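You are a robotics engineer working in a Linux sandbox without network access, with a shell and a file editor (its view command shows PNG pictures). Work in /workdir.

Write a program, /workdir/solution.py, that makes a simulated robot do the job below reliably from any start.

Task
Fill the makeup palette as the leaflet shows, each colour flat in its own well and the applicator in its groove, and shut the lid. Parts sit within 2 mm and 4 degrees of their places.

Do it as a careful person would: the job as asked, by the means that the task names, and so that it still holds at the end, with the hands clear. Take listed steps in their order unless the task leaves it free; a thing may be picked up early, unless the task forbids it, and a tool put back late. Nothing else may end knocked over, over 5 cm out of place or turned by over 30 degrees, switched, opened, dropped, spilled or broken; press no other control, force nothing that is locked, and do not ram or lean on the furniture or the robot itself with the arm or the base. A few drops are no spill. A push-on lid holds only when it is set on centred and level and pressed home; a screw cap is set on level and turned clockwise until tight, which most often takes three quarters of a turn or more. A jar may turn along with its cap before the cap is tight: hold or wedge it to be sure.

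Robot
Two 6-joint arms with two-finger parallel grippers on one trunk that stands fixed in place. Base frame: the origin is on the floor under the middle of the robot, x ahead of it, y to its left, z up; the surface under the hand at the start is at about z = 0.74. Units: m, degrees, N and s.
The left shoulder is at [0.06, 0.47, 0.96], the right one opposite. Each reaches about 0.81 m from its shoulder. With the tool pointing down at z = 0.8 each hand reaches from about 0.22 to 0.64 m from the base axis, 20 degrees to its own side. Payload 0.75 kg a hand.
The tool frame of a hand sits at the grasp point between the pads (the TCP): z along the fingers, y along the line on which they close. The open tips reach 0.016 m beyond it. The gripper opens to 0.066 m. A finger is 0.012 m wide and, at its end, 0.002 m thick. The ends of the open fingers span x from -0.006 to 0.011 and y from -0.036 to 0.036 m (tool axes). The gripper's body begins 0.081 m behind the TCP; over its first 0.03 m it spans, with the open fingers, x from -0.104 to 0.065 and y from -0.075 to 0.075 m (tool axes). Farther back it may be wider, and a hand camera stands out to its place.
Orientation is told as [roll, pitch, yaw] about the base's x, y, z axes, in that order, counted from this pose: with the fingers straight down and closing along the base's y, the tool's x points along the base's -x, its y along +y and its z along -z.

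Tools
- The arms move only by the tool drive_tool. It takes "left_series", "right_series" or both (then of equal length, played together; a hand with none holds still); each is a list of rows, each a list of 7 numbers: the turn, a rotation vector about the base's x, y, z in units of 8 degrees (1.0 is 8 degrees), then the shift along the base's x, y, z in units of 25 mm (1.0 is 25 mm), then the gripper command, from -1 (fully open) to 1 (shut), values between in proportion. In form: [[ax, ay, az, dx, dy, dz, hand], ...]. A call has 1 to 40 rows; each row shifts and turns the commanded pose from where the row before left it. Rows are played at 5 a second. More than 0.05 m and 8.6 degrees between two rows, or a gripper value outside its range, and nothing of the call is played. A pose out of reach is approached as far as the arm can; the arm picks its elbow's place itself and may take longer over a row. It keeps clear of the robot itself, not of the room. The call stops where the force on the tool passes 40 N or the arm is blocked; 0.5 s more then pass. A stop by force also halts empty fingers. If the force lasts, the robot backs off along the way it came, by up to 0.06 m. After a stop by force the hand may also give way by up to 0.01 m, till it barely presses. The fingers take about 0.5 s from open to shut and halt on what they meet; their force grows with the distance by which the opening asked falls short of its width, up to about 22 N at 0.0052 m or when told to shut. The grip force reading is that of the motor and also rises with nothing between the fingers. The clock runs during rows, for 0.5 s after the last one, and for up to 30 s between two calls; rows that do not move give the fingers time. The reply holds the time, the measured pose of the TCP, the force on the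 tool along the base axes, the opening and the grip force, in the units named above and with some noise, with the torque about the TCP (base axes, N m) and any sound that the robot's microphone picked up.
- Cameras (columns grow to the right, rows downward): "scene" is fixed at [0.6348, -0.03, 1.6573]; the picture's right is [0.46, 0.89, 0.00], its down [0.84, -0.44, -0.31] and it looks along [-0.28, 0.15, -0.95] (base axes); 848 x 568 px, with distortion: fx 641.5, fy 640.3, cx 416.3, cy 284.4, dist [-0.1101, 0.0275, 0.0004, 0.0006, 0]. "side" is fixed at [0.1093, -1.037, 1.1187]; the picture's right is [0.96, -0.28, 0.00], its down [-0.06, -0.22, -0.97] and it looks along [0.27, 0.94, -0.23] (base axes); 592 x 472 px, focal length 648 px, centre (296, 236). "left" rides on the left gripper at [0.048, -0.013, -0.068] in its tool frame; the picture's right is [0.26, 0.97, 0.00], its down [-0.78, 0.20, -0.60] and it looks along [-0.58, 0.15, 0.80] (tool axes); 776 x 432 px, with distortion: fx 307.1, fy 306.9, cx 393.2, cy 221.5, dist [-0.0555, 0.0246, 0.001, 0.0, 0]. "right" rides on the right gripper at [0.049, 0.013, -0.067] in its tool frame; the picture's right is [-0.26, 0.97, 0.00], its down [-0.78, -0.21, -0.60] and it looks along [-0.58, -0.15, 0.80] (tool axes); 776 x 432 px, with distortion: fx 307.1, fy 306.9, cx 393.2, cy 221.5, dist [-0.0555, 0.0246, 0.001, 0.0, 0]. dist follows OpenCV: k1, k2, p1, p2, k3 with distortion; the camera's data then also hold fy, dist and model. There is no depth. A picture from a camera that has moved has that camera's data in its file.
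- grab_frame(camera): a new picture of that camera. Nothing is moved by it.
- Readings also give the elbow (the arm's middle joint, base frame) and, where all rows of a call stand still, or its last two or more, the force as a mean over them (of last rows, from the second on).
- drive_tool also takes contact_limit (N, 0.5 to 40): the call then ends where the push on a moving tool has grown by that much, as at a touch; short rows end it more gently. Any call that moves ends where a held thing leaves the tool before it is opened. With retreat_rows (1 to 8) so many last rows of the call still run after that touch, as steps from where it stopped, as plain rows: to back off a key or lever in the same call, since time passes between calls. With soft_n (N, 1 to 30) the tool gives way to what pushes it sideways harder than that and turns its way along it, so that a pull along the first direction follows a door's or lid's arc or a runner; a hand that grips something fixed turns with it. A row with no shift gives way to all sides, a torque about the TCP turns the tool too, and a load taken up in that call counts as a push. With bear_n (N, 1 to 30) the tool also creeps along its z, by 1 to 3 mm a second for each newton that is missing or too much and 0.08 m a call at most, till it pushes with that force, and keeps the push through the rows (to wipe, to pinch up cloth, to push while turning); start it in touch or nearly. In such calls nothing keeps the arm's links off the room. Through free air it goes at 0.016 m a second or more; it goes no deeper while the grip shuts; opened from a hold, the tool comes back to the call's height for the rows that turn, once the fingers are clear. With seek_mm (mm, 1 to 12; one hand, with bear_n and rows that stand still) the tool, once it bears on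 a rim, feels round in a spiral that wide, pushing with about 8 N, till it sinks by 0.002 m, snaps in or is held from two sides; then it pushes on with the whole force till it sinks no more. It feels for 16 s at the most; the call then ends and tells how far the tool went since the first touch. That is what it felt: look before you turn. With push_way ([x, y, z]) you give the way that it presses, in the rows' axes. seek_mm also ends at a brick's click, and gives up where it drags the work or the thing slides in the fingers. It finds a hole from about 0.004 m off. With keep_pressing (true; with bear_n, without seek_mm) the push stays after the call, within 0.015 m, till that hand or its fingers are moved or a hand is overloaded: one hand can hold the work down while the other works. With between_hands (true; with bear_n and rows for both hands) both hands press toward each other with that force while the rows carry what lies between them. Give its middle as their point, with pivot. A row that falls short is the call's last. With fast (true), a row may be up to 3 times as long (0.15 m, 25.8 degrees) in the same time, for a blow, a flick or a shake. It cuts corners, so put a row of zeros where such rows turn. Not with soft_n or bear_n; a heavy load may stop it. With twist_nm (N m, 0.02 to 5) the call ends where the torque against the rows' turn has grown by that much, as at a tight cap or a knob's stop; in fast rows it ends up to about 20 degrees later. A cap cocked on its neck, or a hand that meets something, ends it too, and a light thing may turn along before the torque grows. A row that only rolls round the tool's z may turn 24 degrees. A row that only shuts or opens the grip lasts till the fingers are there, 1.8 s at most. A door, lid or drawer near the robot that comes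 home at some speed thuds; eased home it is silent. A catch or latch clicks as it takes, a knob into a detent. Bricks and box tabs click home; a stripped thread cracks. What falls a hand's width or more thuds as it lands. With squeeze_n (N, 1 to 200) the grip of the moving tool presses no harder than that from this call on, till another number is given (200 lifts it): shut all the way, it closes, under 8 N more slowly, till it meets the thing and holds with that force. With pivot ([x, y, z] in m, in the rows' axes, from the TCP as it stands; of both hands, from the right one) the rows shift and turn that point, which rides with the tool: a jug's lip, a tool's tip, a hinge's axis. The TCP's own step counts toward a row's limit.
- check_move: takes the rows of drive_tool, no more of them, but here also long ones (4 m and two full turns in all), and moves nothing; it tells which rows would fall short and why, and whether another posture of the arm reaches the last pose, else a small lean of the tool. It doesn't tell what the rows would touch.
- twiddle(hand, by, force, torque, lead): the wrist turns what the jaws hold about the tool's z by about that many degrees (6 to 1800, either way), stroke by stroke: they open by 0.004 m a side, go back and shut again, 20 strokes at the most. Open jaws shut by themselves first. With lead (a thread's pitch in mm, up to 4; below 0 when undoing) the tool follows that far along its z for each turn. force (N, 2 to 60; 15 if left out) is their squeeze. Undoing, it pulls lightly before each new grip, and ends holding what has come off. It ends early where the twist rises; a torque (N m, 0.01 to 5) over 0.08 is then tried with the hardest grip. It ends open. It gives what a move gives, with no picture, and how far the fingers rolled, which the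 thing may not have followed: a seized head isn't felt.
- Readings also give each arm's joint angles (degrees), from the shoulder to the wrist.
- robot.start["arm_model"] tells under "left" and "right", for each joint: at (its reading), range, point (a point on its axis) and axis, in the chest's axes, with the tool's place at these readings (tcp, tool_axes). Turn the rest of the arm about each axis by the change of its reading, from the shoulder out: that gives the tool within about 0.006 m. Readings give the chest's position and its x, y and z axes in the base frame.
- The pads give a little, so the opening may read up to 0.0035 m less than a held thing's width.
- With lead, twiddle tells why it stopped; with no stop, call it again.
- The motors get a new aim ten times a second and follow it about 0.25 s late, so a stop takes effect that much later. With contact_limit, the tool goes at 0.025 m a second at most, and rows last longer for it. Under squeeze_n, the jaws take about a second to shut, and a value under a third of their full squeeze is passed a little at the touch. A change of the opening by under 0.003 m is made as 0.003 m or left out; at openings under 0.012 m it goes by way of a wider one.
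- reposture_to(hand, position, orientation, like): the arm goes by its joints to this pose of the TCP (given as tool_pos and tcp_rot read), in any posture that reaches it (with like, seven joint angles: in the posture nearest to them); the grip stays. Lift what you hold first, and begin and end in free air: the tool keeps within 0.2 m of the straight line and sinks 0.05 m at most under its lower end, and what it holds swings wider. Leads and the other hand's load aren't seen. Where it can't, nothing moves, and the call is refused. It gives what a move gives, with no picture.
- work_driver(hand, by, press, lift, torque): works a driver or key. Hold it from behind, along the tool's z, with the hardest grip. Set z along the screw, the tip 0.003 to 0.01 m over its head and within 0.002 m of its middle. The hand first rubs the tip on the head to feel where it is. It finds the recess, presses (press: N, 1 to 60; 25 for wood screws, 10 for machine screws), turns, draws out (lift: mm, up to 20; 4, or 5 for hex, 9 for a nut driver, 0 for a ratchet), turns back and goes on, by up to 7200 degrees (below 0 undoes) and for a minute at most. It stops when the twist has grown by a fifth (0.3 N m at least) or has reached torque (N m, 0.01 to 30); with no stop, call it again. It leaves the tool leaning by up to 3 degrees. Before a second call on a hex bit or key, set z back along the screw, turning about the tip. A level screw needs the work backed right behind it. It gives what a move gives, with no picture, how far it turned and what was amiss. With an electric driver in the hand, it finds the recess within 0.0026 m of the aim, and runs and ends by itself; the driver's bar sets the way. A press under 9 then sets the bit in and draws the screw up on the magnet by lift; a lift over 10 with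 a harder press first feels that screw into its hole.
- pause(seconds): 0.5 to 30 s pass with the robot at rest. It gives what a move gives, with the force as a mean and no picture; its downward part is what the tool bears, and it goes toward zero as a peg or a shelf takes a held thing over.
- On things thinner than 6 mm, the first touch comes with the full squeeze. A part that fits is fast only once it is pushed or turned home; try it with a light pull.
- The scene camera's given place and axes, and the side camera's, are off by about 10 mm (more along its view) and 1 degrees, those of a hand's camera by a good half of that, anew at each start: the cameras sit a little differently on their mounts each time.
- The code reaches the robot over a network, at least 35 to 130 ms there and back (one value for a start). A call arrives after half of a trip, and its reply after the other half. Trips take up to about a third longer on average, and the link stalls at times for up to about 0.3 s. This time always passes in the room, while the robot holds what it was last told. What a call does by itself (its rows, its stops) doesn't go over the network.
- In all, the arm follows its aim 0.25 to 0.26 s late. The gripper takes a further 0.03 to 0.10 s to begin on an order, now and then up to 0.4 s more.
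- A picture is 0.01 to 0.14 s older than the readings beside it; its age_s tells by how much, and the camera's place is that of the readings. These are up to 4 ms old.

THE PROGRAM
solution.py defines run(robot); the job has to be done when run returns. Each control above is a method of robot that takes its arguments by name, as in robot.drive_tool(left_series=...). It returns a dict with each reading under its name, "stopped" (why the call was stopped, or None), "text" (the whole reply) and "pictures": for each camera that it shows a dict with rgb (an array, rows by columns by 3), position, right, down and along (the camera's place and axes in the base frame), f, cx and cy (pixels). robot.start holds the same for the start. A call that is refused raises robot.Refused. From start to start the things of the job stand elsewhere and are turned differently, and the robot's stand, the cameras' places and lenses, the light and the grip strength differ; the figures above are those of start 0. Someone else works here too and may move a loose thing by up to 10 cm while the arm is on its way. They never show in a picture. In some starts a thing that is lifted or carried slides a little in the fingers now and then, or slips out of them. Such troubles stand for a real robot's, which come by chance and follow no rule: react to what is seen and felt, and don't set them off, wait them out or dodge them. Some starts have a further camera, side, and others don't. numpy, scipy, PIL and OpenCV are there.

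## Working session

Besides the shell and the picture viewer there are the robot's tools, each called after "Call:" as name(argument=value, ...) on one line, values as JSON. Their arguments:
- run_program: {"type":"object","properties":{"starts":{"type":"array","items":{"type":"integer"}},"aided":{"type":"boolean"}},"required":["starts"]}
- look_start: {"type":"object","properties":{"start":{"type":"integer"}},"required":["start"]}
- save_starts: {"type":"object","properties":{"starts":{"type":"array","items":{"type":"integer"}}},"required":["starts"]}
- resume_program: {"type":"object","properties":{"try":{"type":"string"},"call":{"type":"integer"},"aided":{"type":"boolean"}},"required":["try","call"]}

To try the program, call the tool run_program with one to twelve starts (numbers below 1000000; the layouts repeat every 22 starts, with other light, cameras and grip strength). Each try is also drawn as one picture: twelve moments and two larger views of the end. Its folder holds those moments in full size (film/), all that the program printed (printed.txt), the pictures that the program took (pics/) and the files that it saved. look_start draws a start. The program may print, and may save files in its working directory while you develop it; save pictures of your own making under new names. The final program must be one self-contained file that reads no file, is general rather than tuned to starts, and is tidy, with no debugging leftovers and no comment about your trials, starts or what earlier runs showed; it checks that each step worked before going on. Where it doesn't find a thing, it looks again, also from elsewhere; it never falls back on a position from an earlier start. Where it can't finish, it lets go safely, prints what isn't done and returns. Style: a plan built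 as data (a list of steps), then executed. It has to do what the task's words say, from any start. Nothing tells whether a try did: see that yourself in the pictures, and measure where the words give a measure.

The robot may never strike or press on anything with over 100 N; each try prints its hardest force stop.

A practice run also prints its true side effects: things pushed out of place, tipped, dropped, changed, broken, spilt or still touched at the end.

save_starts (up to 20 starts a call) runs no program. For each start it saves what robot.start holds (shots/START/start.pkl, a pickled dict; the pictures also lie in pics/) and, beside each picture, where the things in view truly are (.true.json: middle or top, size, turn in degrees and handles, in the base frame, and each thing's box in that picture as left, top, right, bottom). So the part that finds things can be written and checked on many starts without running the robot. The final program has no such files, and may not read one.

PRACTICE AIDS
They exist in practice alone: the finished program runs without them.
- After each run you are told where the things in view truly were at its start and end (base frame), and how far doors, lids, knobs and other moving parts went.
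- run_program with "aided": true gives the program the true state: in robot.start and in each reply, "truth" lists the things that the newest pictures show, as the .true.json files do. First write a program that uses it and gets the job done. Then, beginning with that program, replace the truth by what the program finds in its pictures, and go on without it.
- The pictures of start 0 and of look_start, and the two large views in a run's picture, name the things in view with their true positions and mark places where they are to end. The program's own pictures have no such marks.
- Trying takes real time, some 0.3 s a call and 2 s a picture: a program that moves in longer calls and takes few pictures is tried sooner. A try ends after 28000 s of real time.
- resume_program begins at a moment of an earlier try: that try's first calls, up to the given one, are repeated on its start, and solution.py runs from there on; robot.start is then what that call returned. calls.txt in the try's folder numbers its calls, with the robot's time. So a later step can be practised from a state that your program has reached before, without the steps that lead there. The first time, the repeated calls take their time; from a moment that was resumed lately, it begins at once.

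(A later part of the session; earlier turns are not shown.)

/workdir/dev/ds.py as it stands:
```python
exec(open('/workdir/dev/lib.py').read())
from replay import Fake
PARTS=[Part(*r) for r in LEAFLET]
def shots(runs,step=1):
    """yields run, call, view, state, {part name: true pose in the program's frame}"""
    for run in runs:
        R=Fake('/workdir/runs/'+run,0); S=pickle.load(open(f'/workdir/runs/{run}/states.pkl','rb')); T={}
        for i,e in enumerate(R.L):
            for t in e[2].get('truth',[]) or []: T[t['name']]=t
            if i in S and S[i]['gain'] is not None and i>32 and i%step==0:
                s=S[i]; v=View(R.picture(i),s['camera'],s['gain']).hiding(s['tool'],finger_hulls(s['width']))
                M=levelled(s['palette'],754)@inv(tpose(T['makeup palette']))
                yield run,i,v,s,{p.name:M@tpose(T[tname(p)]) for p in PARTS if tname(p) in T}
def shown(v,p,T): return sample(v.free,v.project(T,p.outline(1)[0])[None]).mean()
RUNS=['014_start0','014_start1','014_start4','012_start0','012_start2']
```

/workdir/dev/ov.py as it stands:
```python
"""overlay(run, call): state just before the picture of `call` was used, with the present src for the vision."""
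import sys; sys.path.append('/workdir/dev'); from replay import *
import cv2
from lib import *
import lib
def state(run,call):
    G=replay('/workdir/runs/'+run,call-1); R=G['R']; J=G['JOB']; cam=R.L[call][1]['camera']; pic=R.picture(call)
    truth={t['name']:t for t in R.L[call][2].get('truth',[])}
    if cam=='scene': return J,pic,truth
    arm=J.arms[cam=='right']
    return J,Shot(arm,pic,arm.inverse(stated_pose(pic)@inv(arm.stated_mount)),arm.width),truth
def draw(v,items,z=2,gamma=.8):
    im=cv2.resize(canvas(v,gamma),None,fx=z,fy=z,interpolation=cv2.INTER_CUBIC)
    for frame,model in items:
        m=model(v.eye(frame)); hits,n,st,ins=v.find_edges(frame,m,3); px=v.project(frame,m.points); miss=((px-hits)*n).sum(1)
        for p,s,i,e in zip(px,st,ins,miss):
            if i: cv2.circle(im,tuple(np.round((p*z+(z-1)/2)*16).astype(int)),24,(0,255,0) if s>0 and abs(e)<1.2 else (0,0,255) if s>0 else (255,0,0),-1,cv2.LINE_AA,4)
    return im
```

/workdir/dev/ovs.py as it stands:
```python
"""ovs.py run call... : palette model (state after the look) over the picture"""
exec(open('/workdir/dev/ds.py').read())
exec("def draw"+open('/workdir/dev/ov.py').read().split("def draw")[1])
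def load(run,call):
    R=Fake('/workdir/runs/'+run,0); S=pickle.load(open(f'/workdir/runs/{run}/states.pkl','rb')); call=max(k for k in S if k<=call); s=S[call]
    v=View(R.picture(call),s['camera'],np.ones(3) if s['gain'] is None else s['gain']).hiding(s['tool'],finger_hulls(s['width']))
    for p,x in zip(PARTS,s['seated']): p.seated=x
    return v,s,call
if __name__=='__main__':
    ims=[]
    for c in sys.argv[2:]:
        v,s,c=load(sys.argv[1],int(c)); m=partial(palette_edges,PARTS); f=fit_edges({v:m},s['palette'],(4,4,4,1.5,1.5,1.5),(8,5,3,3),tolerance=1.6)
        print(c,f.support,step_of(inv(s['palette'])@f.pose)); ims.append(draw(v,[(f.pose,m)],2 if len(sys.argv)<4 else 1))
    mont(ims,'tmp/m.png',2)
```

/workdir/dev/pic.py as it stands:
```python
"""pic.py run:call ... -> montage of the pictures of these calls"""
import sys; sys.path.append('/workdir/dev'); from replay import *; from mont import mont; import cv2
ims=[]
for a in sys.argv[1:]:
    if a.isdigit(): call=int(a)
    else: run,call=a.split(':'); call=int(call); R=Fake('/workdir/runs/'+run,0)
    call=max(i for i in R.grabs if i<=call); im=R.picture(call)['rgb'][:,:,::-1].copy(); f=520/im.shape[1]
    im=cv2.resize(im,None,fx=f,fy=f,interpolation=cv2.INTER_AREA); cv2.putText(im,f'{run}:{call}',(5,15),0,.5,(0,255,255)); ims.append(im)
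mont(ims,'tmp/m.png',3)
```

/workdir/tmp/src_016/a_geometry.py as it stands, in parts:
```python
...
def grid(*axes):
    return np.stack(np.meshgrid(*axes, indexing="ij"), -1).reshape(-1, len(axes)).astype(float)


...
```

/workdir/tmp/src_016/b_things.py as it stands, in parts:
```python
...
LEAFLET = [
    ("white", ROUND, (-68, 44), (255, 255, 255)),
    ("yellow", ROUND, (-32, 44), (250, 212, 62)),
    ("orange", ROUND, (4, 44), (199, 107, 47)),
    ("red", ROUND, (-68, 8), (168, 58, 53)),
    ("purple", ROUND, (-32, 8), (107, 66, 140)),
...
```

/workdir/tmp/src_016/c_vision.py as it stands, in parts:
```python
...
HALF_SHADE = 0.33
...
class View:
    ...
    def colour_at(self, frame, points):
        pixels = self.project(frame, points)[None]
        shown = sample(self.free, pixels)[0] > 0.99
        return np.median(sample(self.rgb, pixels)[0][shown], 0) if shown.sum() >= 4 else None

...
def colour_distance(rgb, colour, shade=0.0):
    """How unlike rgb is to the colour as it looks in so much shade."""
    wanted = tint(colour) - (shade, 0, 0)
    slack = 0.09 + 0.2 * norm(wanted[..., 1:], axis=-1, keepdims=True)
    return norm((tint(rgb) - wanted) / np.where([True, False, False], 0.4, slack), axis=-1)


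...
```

View /workdir/tmp/m.png

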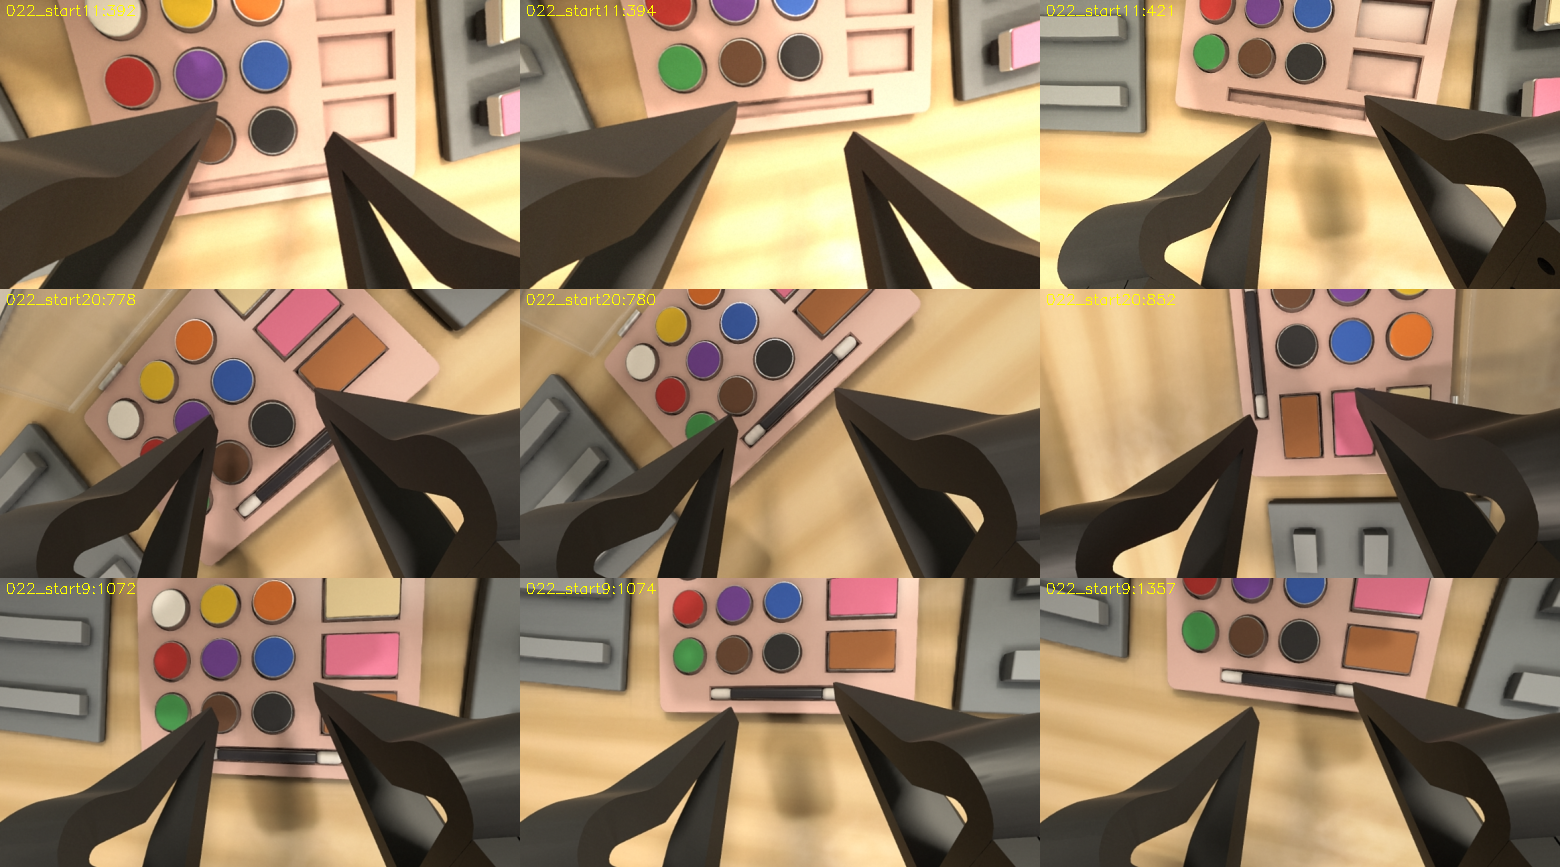

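```bash
cd /workdir && cat > dev/c1.py <<'E'
"""colours of seated parts and of the palette in the last examinations of each run"""
exec(open('/workdir/dev/ovs.py').read().split("if __name__")[0])
np.set_printoptions(legacy='1.25',precision=2,suppress=True)
for run in sys.argv[2:]:
    S=pickle.load(open(f'/workdir/runs/{run}/states.pkl','rb'))
    for arm in('left','right'):
        ks=[k for k in sorted(S) if S[k]['arm']==arm and S[k]['seated'][8] is not None] or [k for k in sorted(S) if S[k]['arm']==arm][-2:]
        v,s,c=load(run,ks[len(ks)//2]); pal=v.colour_at(s['palette'],grid(np.arange(-86,30,36),(-46,-10,26,62),[0]))
        out=[]
        for p in PARTS:
            if p.name not in sys.argv[1].split(','): continue
            seen=v.colour_at(s['palette']@p.seat,grid(*(np.linspace(-0.6*h,0.6*h,7) for h in p.half),[0]))
            if seen is not None: out.append((p.name,seen.round(),[(n,round(float(d),1)) for d,n in sorted((colour_distance(seen,np.array(c),HALF_SHADE),n) for n,h,_,c in LEAFLET if h==p.half)[:2]]))
        print(run[4:],arm,c,'gain',s['gain'],'pal',None if pal is None else pal.round(),*out)
E
python3 dev/c1.py black,brown 022_start{11,3,6,7,9,10,13,14,17,18,19,20} | cut -c1-260
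```

```text
start11 left 588 gain [0.8  0.74 0.82] pal [202. 156. 146.] ('brown', array([94., 58., 44.], dtype=float32), [('brown', 1.2), ('orange', 1.9)]) ('black', array([56., 47., 46.], dtype=float32), [('brown', 1.7), ('black', 1.9)])
start11 right 505 gain [0.81 0.86 0.94] pal [205. 174. 161.]
start3 left 429 gain [0.84 0.82 0.85] pal [192. 160. 147.] ('brown', array([89., 59., 43.], dtype=float32), [('brown', 1.0), ('orange', 1.9)]) ('black', array([62., 55., 54.], dtype=float32), [('black', 1.5), ('brown', 2.0)])
start3 right 556 gain [0.92 0.94 0.97] pal [229. 212. 202.] ('black', array([75., 73., 73.], dtype=float32), [('black', 1.7), ('white', 2.1)])
start6 left 577 gain [1.1  1.13 1.1 ] pal [193. 161. 147.] ('brown', array([95., 68., 51.], dtype=float32), [('brown', 1.2), ('orange', 2.0)]) ('black', array([53., 52., 53.], dtype=float32), [('black', 0.9), ('brown', 2.4)])
start6 right 683 gain [1.05 1.07 1.09] pal [189. 159. 146.] ('black', array([57., 58., 58.], dtype=float32), [('black', 1.1), ('brown', 2.5)])
start7 left 532 gain [1.06 1.15 1.22] pal [222. 188. 174.] ('brown', array([98., 71., 53.], dtype=float32), [('brown', 1.3), ('orange', 2.0)]) ('black', array([64., 64., 63.], dtype=float32), [('black', 1.3), ('white', 2.4)])
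start7 right 618 gain [1.07 1.19 1.28] pal None
start9 left 1034 gain [0.88 0.91 0.96] pal [184. 156. 145.] ('brown', array([88., 63., 48.], dtype=float32), [('brown', 1.0), ('orange', 2.1)])
start9 right 935 gain [1.02 1.08 1.14] pal [220. 189. 175.] ('black', array([65., 66., 66.], dtype=float32), [('black', 1.4), ('white', 2.4)])
start10 left 852 gain [0.93 0.91 0.91] pal [215. 184. 171.]
start10 right 982 gain [1.25 1.31 1.35] pal [194. 160. 144.] ('brown', array([84., 59., 43.], dtype=float32), [('brown', 0.9), ('orange', 2.0)]) ('black', array([46., 45., 43.], dtype=float32), [('black', 0.6), ('brown', 2.2)])
start13 left 604 gain [1.   1.03 1.1 ] pal [196. 166. 154.] ('brown', array([99., 71., 53.], dtype=float32), [('brown', 1.3), ('orange', 2.0)]) ('black', array([54., 53., 53.], dtype=float32), [('black', 0.9), ('brown', 2.4)])
start13 right 500 gain [1.25 1.28 1.38] pal [219. 188. 176.] ('black', array([64., 66., 66.], dtype=float32), [('black', 1.4), ('white', 2.4)])
start14 left 778 gain [1.06 1.2  1.31] pal [229. 195. 181.] ('brown', array([105.,  75.,  56.], dtype=float32), [('brown', 1.4), ('orange', 2.0)]) ('black', array([60., 60., 59.], dtype=float32), [('black', 1.2), ('brown', 2.5)])
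start14 right 652 gain [1.12 1.27 1.38] pal None
start17 left 570 gain [0.99 1.03 1.07] pal [227. 195. 180.] ('brown', array([115.,  84.,  64.], dtype=float32), [('brown', 1.7), ('orange', 2.1)]) ('black', array([63., 64., 63.], dtype=float32), [('black', 1.3), ('white', 2.4)])
start17 right 804 gain [0.9  0.95 1.03] pal [228. 191. 176.] ('black', array([69., 69., 69.], dtype=float32), [('black', 1.5), ('white', 2.3)])
start18 left 408 gain [0.85 0.87 0.89] pal [206. 173. 160.] ('brown', array([107.,  76.,  58.], dtype=float32), [('brown', 1.4), ('orange', 2.1)]) ('black', array([60., 59., 59.], dtype=float32), [('black', 1.2), ('brown', 2.4)])
start18 right 539 gain [0.89 0.92 0.94] pal None
start19 left 971 gain [0.91 0.92 0.99] pal None
start19 right 838 gain [1.06 1.08 1.12] pal [192. 162. 145.]
start20 left 531 gain [0.88 0.95 1.02] pal [208. 177. 165.] ('brown', array([105.,  74.,  56.], dtype=float32), [('brown', 1.4), ('orange', 2.0)]) ('black', array([58., 57., 57.], dtype=float32), [('black', 1.1), ('brown', 2.4)])
start20 right 697 gain [0.94 1.01 1.07] pal None
```

```bash
cd /workdir && awk -F'[][]' '$2>=490 && $2<=1010' runs/022_start19/debug.txt | grep -vE "TEXT|sink|route|palette fit|  \[[0-9]+\] (palette|inspect|press|hover|held)" | grep -vE "^ *\[[0-9]+\] (white|yellow|orange|red|purple|blue|green|brown|black|blusher|bronzer|applicator) " | cut -c1-170 | head -110
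```

```text
  [493] part highlighter 1.0 found [ 0.55  0.04 -0.75] lean 0.1 residual [ 0.05 -0.14 -0.65  0.36 -0.11  0.02] z 764.0
  [495] part highlighter 1.0 found [ 0.24 -0.18 -0.86] lean 0.1 residual [ 0.13 -0.18 -0.71  0.59 -0.18  0.02] z 763.9
[508] grip [-0.14 -1.17 -0.45] now [-0.56 -1.17 -0.87] width 42.8
[510] MISHAP Mishap('the right arm was stopped: stopped in row 11 (right hand): the held thing left the tool; the commanded pose is now the measured one')
[515] scene palette 0.95 [ 1.06  0.27  0.17 -0.29 -0.11  0.08]
  [515] highlighter [536.27 -66.74 764.  ]
[515] grasp highlighter right [  1.  34. 358.] [ 1. 34.  4.] 3.1 [550.45 -15.68 756.78]
  [519] part highlighter 0.98 found [ 1.12  0.09 -4.51] lean 0.1 residual [ 0.3  -0.36 -4.28 -0.12 -1.07  0.04] z 763.8
  [521] part highlighter 1.0 found [-0.26 -0.67 -4.69] lean 10.0 residual [-0.67 -0.61 -3.89  1.41 -9.97  1.03] z 763.5
[532] grip [ 0.07 -0.25 -0.34] now [-0.27 -0.6  -0.47] width 0.0
[532] MISHAP Mishap('the highlighter is not squarely between the fingers')
[538] scene palette 0.96 [ 1.04  0.27  0.07 -0.29 -0.11  0.1 ]
  [538] highlighter [534.94 -76.26 764.  ]
[538] grasp highlighter right [  1.  40. 360.] [ 1. 40.  4.] 4.0 [550.45 -15.68 756.78]
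[542] part highlighter 1.0 found [-0.13  0.05 -9.55] lean 18.6 residual [-0.    0.    0.    0.46 18.63 -0.08] z 754.5
  [544] part highlighter 1.0 found [ 0.06  0.01 -0.48] lean 18.0 residual [ 0.02  0.02 -0.12  0.32 18.01 -0.07] z 754.2
[552] again [-0.64 -0.36 -6.  ]
[567] again [-0.63 -0.94 -5.62]
[575] MISHAP Mishap("the fingers don't get round the highlighter")
[576] grasp highlighter right [  1.  34. 359.] [ 1. 34.  4.] 4.8 [550.45 -15.68 756.78]
  [579] part highlighter 1.0 found [ 0.18 -0.89  0.28] lean 18.4 residual [-0.    0.    0.    0.63 18.41 -0.1 ] z 754.6
  [581] part highlighter 1.0 found [ 0.09 -0.32 -0.55] lean 17.8 residual [ 0.04 -0.15 -0.23  0.89 17.81 -0.11] z 754.3
[593] again [-0.55 -0.17 -4.33]
[606] again [-0.78 -0.75 -3.75]
[627] MISHAP Mishap("the fingers don't get round the highlighter")
[628] grasp highlighter right [  1.  34. 362.] [ 1. 34.  4.] 5.9 [550.45 -15.68 756.78]
  [631] part highlighter 1.0 found [-0.28  0.8   0.75] lean 18.6 residual [ 0.   -0.   -0.    0.51 18.68 -0.08] z 755.0
  [633] part highlighter 0.95 found [ 0.11 -0.13 -0.93] lean 17.7 residual [ 0.05 -0.06 -0.37  0.54 17.63  0.  ] z 754.5
[647] again [-0.73 -0.51 -3.65]
[661] again [-0.69 -0.74 -3.81]
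[674] MISHAP Mishap("the fingers don't get round the highlighter")
[678] scene palette 0.96 [ 1.05  0.29  0.05 -0.29 -0.09  0.08]
[678] grasp highlighter right [  1.  40. 361.] [ 1. 40.  4.] 6.8 [550.45 -15.68 756.78]
  [682] part highlighter 1.0 found [-0.08  0.5  -0.76] lean 17.1 residual [-0.    0.    0.    0.55 17.19 -0.08] z 753.7
  [684] part highlighter 1.0 found [0.37 0.18 0.19] lean 17.1 residual [ 0.19  0.08  0.03  0.67 17.13 -0.1 ] z 753.9
[693] again [-0.49 -1.05 -4.57]
[704] again [-0.83 -0.58 -4.62]
[716] MISHAP Mishap("the fingers don't get round the highlighter")
[720] scene palette 0.96 [ 1.03  0.29 -0.02 -0.29 -0.11  0.13]
[720] grasp highlighter right [  1.  34. 360.] [ 1. 34.  4.] 7.8 [550.45 -15.68 756.78]
  [724] part highlighter 0.97 found [-0.38  0.47  0.17] lean 17.5 residual [-0.    0.    0.   -0.15 17.55  0.02] z 754.1
  [726] part highlighter 1.0 found [ 0.25 -0.29 -0.6 ] lean 17.1 residual [ 0.13 -0.15 -0.32  0.45 17.03 -0.04] z 753.8
[738] again [-1.23 -0.46 -4.39]
[749] again [-1.02 -0.56 -4.6 ]
[763] MISHAP Mishap("the fingers don't get round the highlighter")
[767] scene palette 0.96 [ 0.98  0.35  0.02 -0.29 -0.1   0.1 ]
[767] grasp highlighter right [ 1. 26. 90.] [  1.  26. 180.] 1.1 [ 370. -140.  748.]
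  [771] part highlighter 0.98 found [-0.19 -0.33  1.53] lean 19.7 residual [ 0.   -0.    0.    0.54 19.8  -0.09] z 755.4
  [773] part highlighter 0.82 found [-0.19 -0.26 -0.61] lean 18.4 residual [-0.11 -0.12 -0.33  1.12 18.62  0.01] z 755.2
[784] again [2.12 1.22 4.51]
[797] grip [ 0.45 -0.85  0.55] now [-2.04 -1.77 -1.66] width 24.7
[813] set down [1.93 0.06 0.57]
[815] grasp highlighter right [  1.  34. 270.] [ 1. 34.  4.] 3.1 [550.45 -15.68 756.78]
[818] MISHAP Mishap('the highlighter is not where it was')
[819] grasp blusher right [  1.  34. 361.] [ 1. 34.  4.] 0.6 [514.54 -18.24 756.6 ]
[822] part blusher 1.0 found [-8.19  4.43  1.14] lean 0.0 residual [-0.01  0.06  1.05 -0.22  0.16 -0.01] z 764.0
  [824] part blusher 1.0 found [ 0.24 -0.1   0.56] lean 0.0 residual [ 0.09 -0.03  0.43  0.03 -0.03  0.01] z 764.1
[835] grip [ 0.03 -0.09 -0.  ] now [0.26 0.03 0.12] width 42.8
[849] pressed: free 3.7 at [ 0.31  0.79 -3.99]
[849] TRUTH blusher pan [-0.37  1.    4.  ] tilt 0 yaw 0.0 palette [0.506, 0.039, 0.748] -86.0
[851] at release: [ 0.31  0.75 -4.14]
[851] TRUTH blusher pan [0.63 0.93 4.  ] tilt 1 yaw 1.0 palette [0.506, 0.039, 0.748] -86.0
[855] palette 0.96 342 [-1.89  0.98 -0.23 -0.03 -0.01  0.22]
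[857] lie blusher 1.0 132 [-0.03  0.    0.78 -1.04 -0.11  0.55] highest 1.1
[857] TRUTH blusher pan [-0.44 -0.    3.  ] tilt 0 yaw 1.0 palette [0.507, 0.041, 0.748] -86.0
[857] grasp bronzer right [  1.  26. 361.] [ 1. 26.  4.] 0.1 [479.14 -19.75 757.14]
[860] part bronzer 1.0 found [-6.66  5.78  1.37] lean 0.0 residual [-0.07 -0.07  1.22 -0.09  0.01  0.  ] z 764.0
  [862] part bronzer 1.0 found [ 0.04 -0.03  0.98] lean 0.0 residual [-0.01 -0.02  0.89 -0.17  0.26  0.01] z 764.1
[874] grip [ 0.45  0.84 -0.18] now [ 1.11  0.1  -0.12] width 42.8
[890] pressed: free 3.9 at [-0.56  1.51 -3.79]
[890] TRUTH bronzer pan [-0.96 -0.05  3.  ] tilt 1 yaw 1.0 palette [0.507, 0.041, 0.748] -86.0
[892] at release: [ 0.96  1.93 -4.13]
[892] TRUTH bronzer pan [-0.49 -1.13  3.  ] tilt 0 yaw 1.0 palette [0.508, 0.042, 0.748] -85.0
[898] lie bronzer 1.0 132 [-0.39 -0.14  0.56 -0.1  -0.28  0.58] highest 0.7
[898] TRUTH bronzer pan [-0.49 -1.13  3.  ] tilt 0 yaw 1.0 palette [0.508, 0.042, 0.748] -85.0
[898] grasp applicator right [ 1. 40. -2.] [ 1. 40. 95.] 4.9 [447.29  35.59 757.35]
[901] part applicator 0.98 found [-3.34 -7.13  0.15] lean 0.0 residual [-0.1   0.    0.07 -0.02 -0.25 -0.  ] z 764.0
  [903] part applicator 0.99 found [0.   0.13 0.07] lean 0.1 residual [-0.13  0.1  -0.08 -0.42 -0.36 -0.05] z 764.0
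[914] grip [ 1.49 -0.07  0.52] now [ 1.07  0.98 -0.3 ] width 6.3
[918] held [(0.51, 29, array([-0.37,  0.98,  2.39, -0.01,  0.02, -1.76])), (0.58, 33, array([ 1.22,  0.47,  5.01,  0.  ,  5.05, -0.88]))]
[931] pressed: free 4.1 at [ 0.12  2.05 -1.29]
[931] TRUTH applicator [-2.07  0.46  7.  ] tilt 1 yaw 181.0 palette [0.508, 0.042, 0.748] -85.0
[933] at release: [-0.23  0.12 -4.01]
[933] TRUTH applicator [-0.16 -0.71  5.  ] tilt 2 yaw 180.0 palette [0.508, 0.042, 0.748] -85.0
[939] lie applicator 1.0 79 [-0.06 -0.03  0.62 -0.    0.1   0.19] highest 0.7
[939] TRUTH applicator [-0.16 -0.71  3.  ] tilt 0 yaw 180.0 palette [0.508, 0.042, 0.748] -85.0
[942] highlighter None
[942] doubtful brown
[948] lie brown 1.0 76 [-0.28  0.77  0.24  0.17  0.3   0.  ] highest 0.3
[948] TRUTH brown eyeshadow pan [ 0.23 -0.35  3.  ] tilt 0 yaw -61.0 palette [0.508, 0.042, 0.748] -85.0
[948] doubtful black
[953] lie black 1.0 76 [ 0.37  0.71  0.15  1.17 -0.66  0.  ] highest 0.5
[953] TRUTH black eyeshadow pan [0.45 0.5  3.  ] tilt 0 yaw -15.0 palette [0.508, 0.042, 0.748] -85.0
[956] highlighter None
[975] MISHAP Mishap('the highlighter is nowhere to be seen')
[977] doubtful brown
[983] lie brown 1.0 76 [-0.35  0.81  0.27  0.32  0.48  0.  ] highest 0.4
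[983] TRUTH brown eyeshadow pan [ 0.23 -0.35  3.  ] tilt 0 yaw -61.0 palette [0.508, 0.042, 0.748] -85.0
[983] doubtful black
[988] lie black 1.0 76 [ 0.33  0.72  0.15  0.62 -0.28  0.  ] highest 0.3
[988] TRUTH black eyeshadow pan [0.45 0.5  3.  ] tilt 0 yaw -15.0 palette [0.508, 0.042, 0.748] -85.0
[996] lie highlighter 0.6 79 [-0.05 -0.32 -5.17 -8.24  3.27  1.35] highest -2.1
[996] TRUTH highlighter pan [ 111.37 -194.34   -6.  ] tilt 0 yaw 85.0 palette [0.508, 0.042, 0.748] -85.0
[996] doubtful applicator
[1004] lie applicator 1.0 67 [ 0.04  0.03  0.63 -0.    0.04  0.08] highest 0.7
[1004] TRUTH applicator [-0.16 -0.71  3.  ] tilt 0 yaw 180.0 palette [0.508, 0.042, 0.748] -85.0
[1004] MISHAP Mishap('no hand reaches behind the lid')
[1004] MISHAP Mishap('no hand reaches behind the lid')
[1004] MISHAP Mishap('no hand reaches behind the lid')
[1004] MISHAP Mishap('no hand reaches behind the lid')
```

```bash
cd /workdir && cat > dev/m3.py <<'E'
import pickle,sys,numpy as np
L=pickle.load(open(f'/workdir/runs/{sys.argv[1]}/log.pkl','rb')); last=None
for i in range(int(sys.argv[3]),min(len(L),int(sys.argv[4]))):
    n,k,d=L[i]; T=[t for t in d.get('truth') or [] if t['name'].startswith(sys.argv[2])]
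    now=T and (T[0]['centre'],T[0].get('yaw'),T[0].get('tilt'))
    if now and now!=last: print(i,n,*now); last=now
E
python3 dev/m3.py 022_start19 highlighter 500 830 | head -40; python3 dev/pic.py 022_start19:519 521 542 773 818 956 960 964 996
```

```text
500 drive_tool [0.527, -0.114, 0.76] -89.0 0
509 drive_tool [0.527, -0.115, 0.78] -89.0 1
510 drive_tool [0.538, -0.065, 0.756] -92.0 10
532 drive_tool [0.536, -0.077, 0.75] -91.0 19
549 drive_tool [0.537, -0.077, 0.75] -90.0 18
553 drive_tool [0.536, -0.077, 0.75] -91.0 18
557 drive_tool [0.536, -0.077, 0.75] -90.0 18
558 drive_tool [0.537, -0.077, 0.75] -90.0 18
559 drive_tool [0.537, -0.076, 0.75] -89.0 18
565 drive_tool [0.537, -0.076, 0.75] -88.0 18
568 drive_tool [0.537, -0.077, 0.75] -89.0 18
572 drive_tool [0.537, -0.076, 0.75] -88.0 18
573 drive_tool [0.537, -0.076, 0.751] -88.0 18
590 drive_tool [0.537, -0.076, 0.75] -88.0 18
601 drive_tool [0.537, -0.076, 0.751] -88.0 18
603 drive_tool [0.537, -0.076, 0.75] -88.0 18
607 drive_tool [0.536, -0.077, 0.75] -89.0 18
662 drive_tool [0.536, -0.077, 0.75] -90.0 18
694 drive_tool [0.535, -0.077, 0.75] -90.0 18
705 drive_tool [0.536, -0.077, 0.75] -90.0 18
739 drive_tool [0.535, -0.077, 0.75] -91.0 17
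797 drive_tool [0.538, -0.076, 0.75] -89.0 17
798 drive_tool [0.538, -0.076, 0.78] -90.0 16
799 drive_tool [0.372, -0.139, 0.787] 1.0 18
800 drive_tool [0.373, -0.135, 0.752] 0.0 18
801 drive_tool [0.37, -0.138, 0.75] 0.0 17
802 drive_tool [0.371, -0.138, 0.75] 0.0 16
803 drive_tool [0.371, -0.139, 0.749] 0.0 13
804 drive_tool [0.369, -0.141, 0.747] 0.0 8
805 drive_tool [0.371, -0.14, 0.746] 0.0 6
806 drive_tool [0.372, -0.14, 0.746] 0.0 5
807 drive_tool [0.372, -0.14, 0.745] 0.0 4
808 drive_tool [0.371, -0.14, 0.744] 0.0 1
810 drive_tool [0.371, -0.14, 0.744] 0.0 0
```

View /workdir/tmp/m.png

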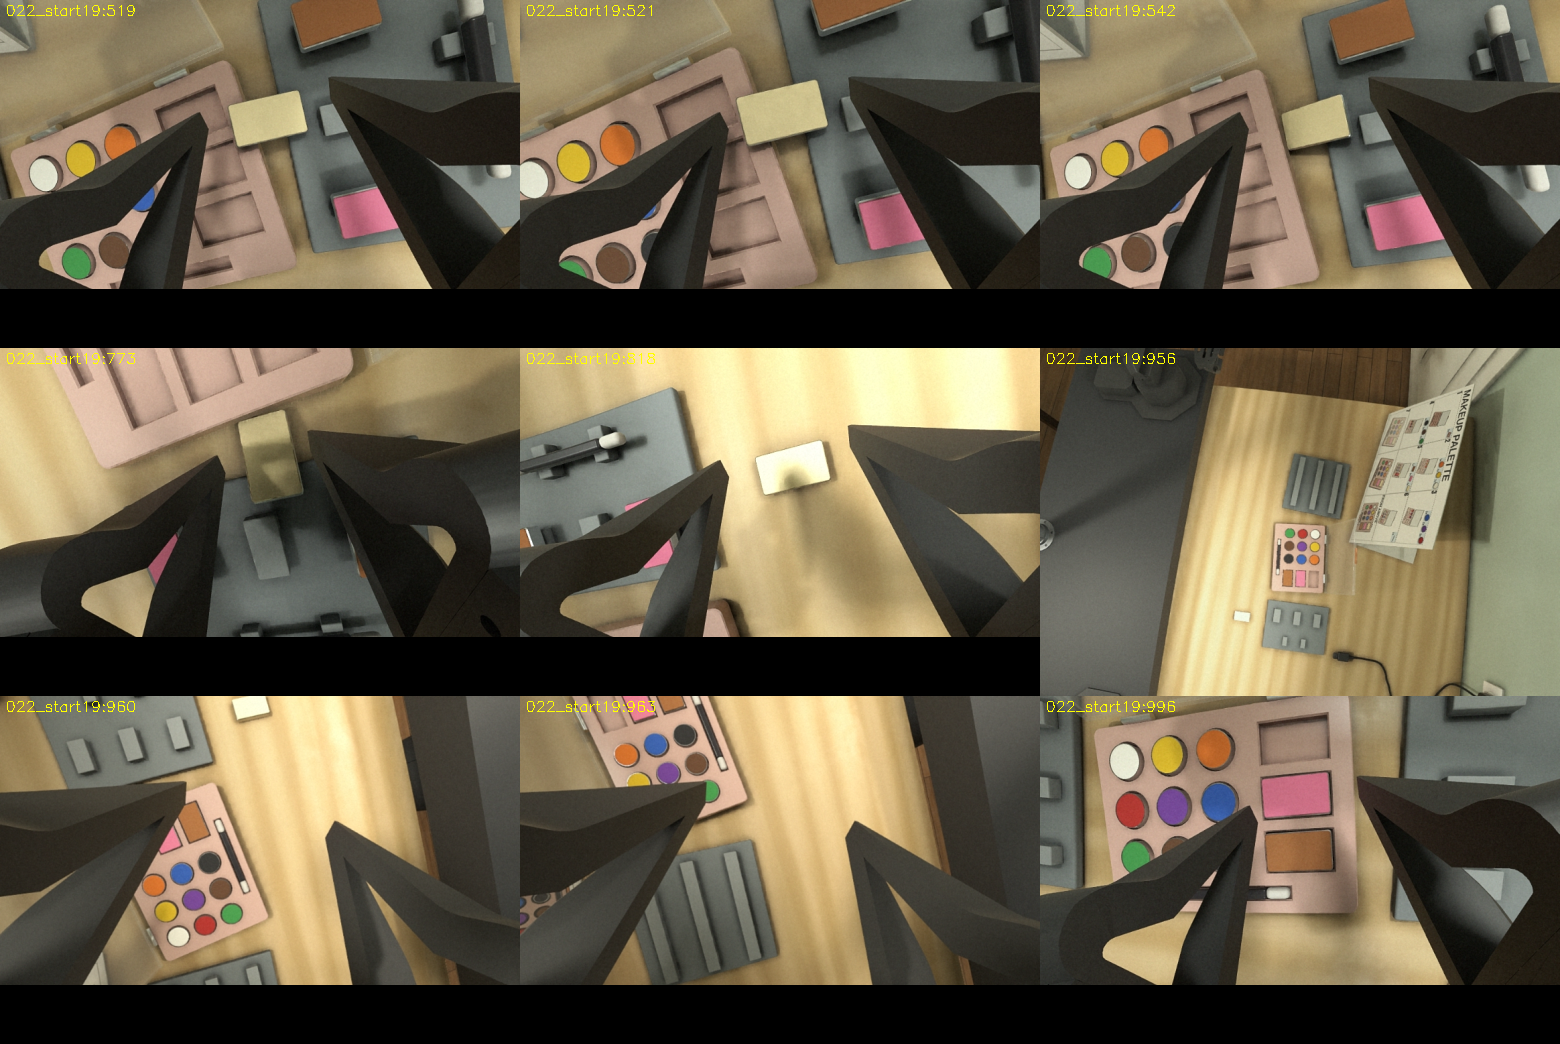

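```bash
cd /workdir && for r in 14 17 18 19; do echo == $r; grep -E -B12 "left the tool;" runs/022_start$r/debug.txt | grep -E "grip|MISHAP|route" | grep -v TEXT | cut -c1-130; done; c=$(grep -E "MISHAP.*left the tool" runs/022_start14/debug.txt | cut -d']' -f1 | tr -d '['); python3 dev/m3.py 022_start14 blusher\ pan $((c-3)) $((c+90)) | awk 'NR<8 || NR%3==0'; for x in "17 black" "18 blusher"; do set -- $x; c=$(grep -E "MISHAP.*left the tool" runs/022_start$1/debug.txt | cut -d']' -f1 | tr -d '['); echo $x; python3 dev/m3.py 022_start$1 $2 $((c-3)) $((c+50)) | head -12; done; python3 - <<'E'
import pickle,numpy as np
for r in (14,17,18,19):
    L=pickle.load(open(f'/workdir/runs/022_start{r}/log.pkl','rb'))
    i=[i for i,l in enumerate(L) if 'left the tool' in str(l[2].get('stopped'))][0]
    for j in (i-1,i,i+1,i+2):
        d=L[j][2]; print(r,j,L[j][0],d.get('time_s'),d.get('right_tool_pos'),d.get('right_width'),d.get('right_grip_force'),d.get('heard'))
E
```

```text
== 14
[554] grip [ 0.78 -0.37  0.58] now [ 0.17 -1.31  0.16] width 42.8
  [555] route -2.56 0.0 0.0 0.0 0.0
[556] MISHAP Mishap('the right arm was stopped: stopped in row 13 (right hand): the held thing left the tool; the commanded pose i
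== 17
[643] grip [1.05 0.29 0.67] now [0.95 0.19 0.57] width 24.5
[644] MISHAP Mishap('the right arm was stopped: stopped in row 11 (right hand): the held thing left the tool; the commanded pose i
== 18
[470] grip [ 0.17 -0.39 -0.28] now [-0.18 -0.81 -0.71] width 24.6
  [471] route -0.83 0.0 0.0 0.0 0.0
[472] MISHAP Mishap('the right arm was stopped: stopped in row 9 (right hand): the held thing left the tool; the commanded pose is
== 19
[508] grip [-0.14 -1.17 -0.45] now [-0.56 -1.17 -0.87] width 42.8
  [509] route -0.81 0.0 0.0 0.0 0.0
[510] MISHAP Mishap('the right arm was stopped: stopped in row 11 (right hand): the held thing left the tool; the commanded pose i
553 drive_tool [0.46, -0.17, 0.76] -87.0 0
554 drive_tool [0.46, -0.169, 0.76] -87.0 0
555 drive_tool [0.463, -0.167, 0.786] -87.0 3
556 drive_tool [0.491, -0.11, 0.757] -90.0 34
578 drive_tool [0.49, -0.11, 0.758] -90.0 34
579 drive_tool [0.491, -0.11, 0.782] -89.0 34
580 drive_tool [0.515, -0.072, 0.78] -94.0 33
584 drive_tool [0.518, -0.07, 0.768] -94.0 33
588 drive_tool [0.516, -0.073, 0.763] -95.0 31
592 drive_tool [0.515, -0.07, 0.755] -94.0 7
625 drive_tool [0.389, 0.021, 0.786] -60.0 7
628 drive_tool [0.389, 0.02, 0.748] -60.0 7
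631 drive_tool [0.389, 0.021, 0.746] -60.0 7
636 drive_tool [0.391, 0.021, 0.746] -60.0 6
641 drive_tool [0.391, 0.023, 0.746] -60.0 5
644 drive_tool [0.39, 0.022, 0.745] -59.0 3
17 black
641 drive_tool [0.323, -0.096, 0.744] -93.0 0
643 drive_tool [0.322, -0.096, 0.744] -93.0 0
644 drive_tool [0.322, -0.097, 0.744] -96.0 0
665 drive_tool [0.323, -0.097, 0.744] -96.0 0
666 drive_tool [0.322, -0.098, 0.783] -96.0 3
667 drive_tool [0.413, -0.102, 0.777] -110.0 1
669 drive_tool [0.414, -0.099, 0.764] -110.0 1
671 drive_tool [0.414, -0.099, 0.761] -110.0 1
673 drive_tool [0.415, -0.098, 0.761] -110.0 1
674 drive_tool [0.413, -0.099, 0.758] -110.0 1
675 drive_tool [0.414, -0.099, 0.758] -110.0 1
677 drive_tool [0.415, -0.098, 0.758] -110.0 0
18 blusher
469 drive_tool [0.41, -0.32, 0.76] -87.0 0
470 drive_tool [0.41, -0.319, 0.76] -87.0 0
471 drive_tool [0.411, -0.319, 0.784] -87.0 3
472 drive_tool [0.402, -0.26, 0.748] -91.0 11
494 drive_tool [0.403, -0.252, 0.744] -91.0 0
515 drive_tool [0.402, -0.252, 0.744] -91.0 0
516 drive_tool [0.403, -0.251, 0.785] -91.0 4
517 drive_tool [0.392, -0.189, 0.778] -97.0 0
519 drive_tool [0.388, -0.189, 0.762] -97.0 1
521 drive_tool [0.389, -0.186, 0.762] -97.0 1
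14 555 drive_tool 916.2 [0.4567, -0.1743, 0.8002] 0.0428 33.1 None
14 556 drive_tool 919.7 [0.5025, -0.091, 0.7949] 0.0 24.8 None
14 557 drive_tool 921.3 [0.5037, -0.0909, 0.7954] 0.0061 0.1 None
14 558 reposture_to 922.2 [0.5037, -0.0907, 0.7954] 0.0061 0.0 None
17 643 drive_tool 1130.4 [0.3223, -0.1067, 0.7616] 0.0245 32.6 None
17 644 drive_tool 1133.5 [0.3219, -0.109, 0.7929] 0.0 26.3 None
17 645 drive_tool 1135.1 [0.3219, -0.109, 0.7928] 0.0061 0.1 None
17 646 reposture_to 1135.8 [0.322, -0.1089, 0.7928] 0.0061 0.1 None
18 471 drive_tool 820.2 [0.4057, -0.3285, 0.7946] 0.0246 32.9 None
18 472 drive_tool 823.0 [0.3913, -0.2425, 0.7928] 0.0 25.8 None
18 473 drive_tool 824.6 [0.3914, -0.243, 0.7924] 0.0059 0.0 None
18 474 reposture_to 825.4 [0.3916, -0.2427, 0.7926] 0.0059 0.0 None
19 509 drive_tool 838.2 [0.5166, -0.118, 0.7943] 0.0428 32.8 None
19 510 drive_tool 841.3 [0.5345, -0.0446, 0.7941] 0.0 25.7 None
19 511 drive_tool 842.7 [0.5346, -0.0447, 0.7942] 0.0061 0.0 None
19 512 reposture_to 843.5 [0.5346, -0.0447, 0.7942] 0.0061 0.0 None
```

```bash
cd /workdir && awk -F'[][]' '$2>=40 && $2<=150' runs/022_start10/debug.txt | grep -vE "TEXT|sink|route|press " | cut -c1-150 | head -50; tail -22 runs/022_start10/debug.txt | grep -v TEXT | cut -c1-200
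```

```text
  [41] part white 1.0 found [-0.04 -0.56  0.77] lean 0.0 residual [-0.01 -0.28  0.49  0.15  0.09 -1.25] z 764.0
[51] grip [-0.66  1.5   0.03] now [-0.54  1.81  0.45] width 24.5
  [54] held [(0.92, 23, array([-0.96, -0.25,  0.39,  0.03, -0.09,  0.  ])), (0.92, 23, array([-1.03, -0.16, -0.34,  0.01, -4.72,  0.01]))]
  [54] palette fit 1.0 49
  [54] palette fit 1.0 49
[54] MISHAP Mishap('the palette is not where it was')
[66] set down [ 1.13  1.21 -0.12]
  [71] palette fit 1.0 185
[71] scene palette 1.0 [ 0.01 -0.01 -0.04  0.07  0.01  0.01]
  [71] hover right (True, 26, 330) [0. 0. 0.] 0.8
  [75] palette fit 1.0 390
  [75] palette 1.0 390 [ 0.02  0.07  0.06  0.11  0.   -0.03]
  [78] palette fit 1.0 185
[78] scene palette 1.0 [-0.01 -0.07  0.   -0.18  0.04  0.03]
  [78] white [470.25 115.12 764.  ]
  [78] yellow [414.15 112.7  764.  ]
  [78] orange [523.76 168.17 764.  ]
  [78] red [413.64 222.39 764.  ]
  [78] purple [523.88 113.19 764.  ]
  [78] blue [468.68 222.7  764.  ]
  [78] green [413.9  167.63 764.  ]
  [78] brown [523.11 223.65 764.  ]
  [78] black [468.44 168.03 764.  ]
  [78] highlighter [ 473.65 -211.07  764.  ]
  [78] blusher [ 418.28 -210.45  764.  ]
  [78] bronzer [ 528.61 -212.11  764.  ]
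  [78] applicator [ 472.26 -276.68  764.  ]
  [79] palette fit 1.0 185
[79] scene palette 1.0 [ 0.    0.   -0.04 -0.04 -0.    0.  ]
[79] grasp white right [ 1. 40. 40.] [  1.  40. 336.] 9.1 [522.19 -79.99 757.12]
  [83] part white 1.0 found [ 0.02 -0.45 -1.94] lean 0.0 residual [ 0.11  0.23 -1.62 -0.23  0.02 -0.02] z 763.9
  [85] part white 1.0 found [-0.22 -0.36  0.37] lean 0.0 residual [-0.1  -0.18  0.22  0.15  0.12  0.23] z 763.9
[100] grip [-0.14 -0.53 -0.15] now [-0.01 -0.1   0.19] width 24.5
  [103] held [(0.96, 24, array([-0.94, -0.2 ,  0.27,  0.04, -0.08,  0.  ])), (1.0, 25, array([-1.03, -0.12, -0.61,  0.01, -6.88,  0.01]))]
  [103] palette fit 1.0 61
  [103] palette fit 1.0 61
[103] MISHAP Mishap('the palette is not where it was')
[119] set down [ 1.14  1.44 -0.42]
  [125] palette fit 1.0 185
[125] scene palette 1.0 [ 0.02  0.   -0.08 -0.04  0.    0.01]
  [125] hover right (True, 26, 330) [0. 0. 0.] 0.8
  [129] palette fit 1.0 398
  [129] palette 1.0 398 [ 0.08 -0.04 -0.11  0.02  0.01 -0.01]
  [132] palette fit 1.0 185
[132] scene palette 1.0 [-0.09  0.04  0.19 -0.14  0.02  0.  ]
  [132] white [471.22 118.26 764.  ]
  [132] yellow [414.17 112.71 764.  ]
  [132] orange [523.61 168.19 764.  ]
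  [132] red [413.7  222.35 764.  ]
  [132] purple [523.74 113.24 764.  ]
[1065] lie highlighter 1.0 132 [-0.32  0.34 -0.06  0.49  0.04 -0.26] highest 0.1
[1065] TRUTH highlighter pan [-0.37 -0.82  3.  ] tilt 0 yaw -180.0 palette [0.454, -0.037, 0.748] 175.0
[1065] doubtful applicator
  [1065] hover right (True, 34, 15) [0. 0. 0.] 0.3
  [1065] route -1.79 0.0 0.0 0.0 0.0
  [1068] palette fit 0.98 339
  [1068] palette 0.98 339 [ 0.23 -0.13  0.1   0.01  0.02 -0.02]
  [1068] hover right (True, 34, 15) [0. 0. 0.] 0.5
  [1068] route -2.18 0.0 0.0 0.0 0.0
  [1070] palette fit 1.0 368
  [1070] palette 1.0 368 [-0.08  0.2  -0.2   0.02  0.04 -0.02]
[1070] lie applicator 1.0 78 [-0.23 -0.18 -0.07 -0.    0.12  0.22] highest 0.0
[1070] TRUTH applicator [-0.83 -0.8   3.  ] tilt 0 yaw -180.0 palette [0.454, -0.037, 0.748] 175.0
[1070] hook 0.1 right (True, 20, 90) 0
  [1071] route -0.12 0.0 110.0 0.0 -100.0
[1076] MISHAP Mishap('the right arm was stopped: stopped in row 3 (right hand): the force on the tool passed its limit at 40 N (the readings are from after the stop); the commanded pose is now the mea
[1077] hook 0.1 right (True, 20, 90) 0
  [1078] route -2.64 0.0 0.0 0.0 0.0
[1083] lid True -0.0
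  [1084] route -0.08 0.0 0.0 0.0 -100.0
```

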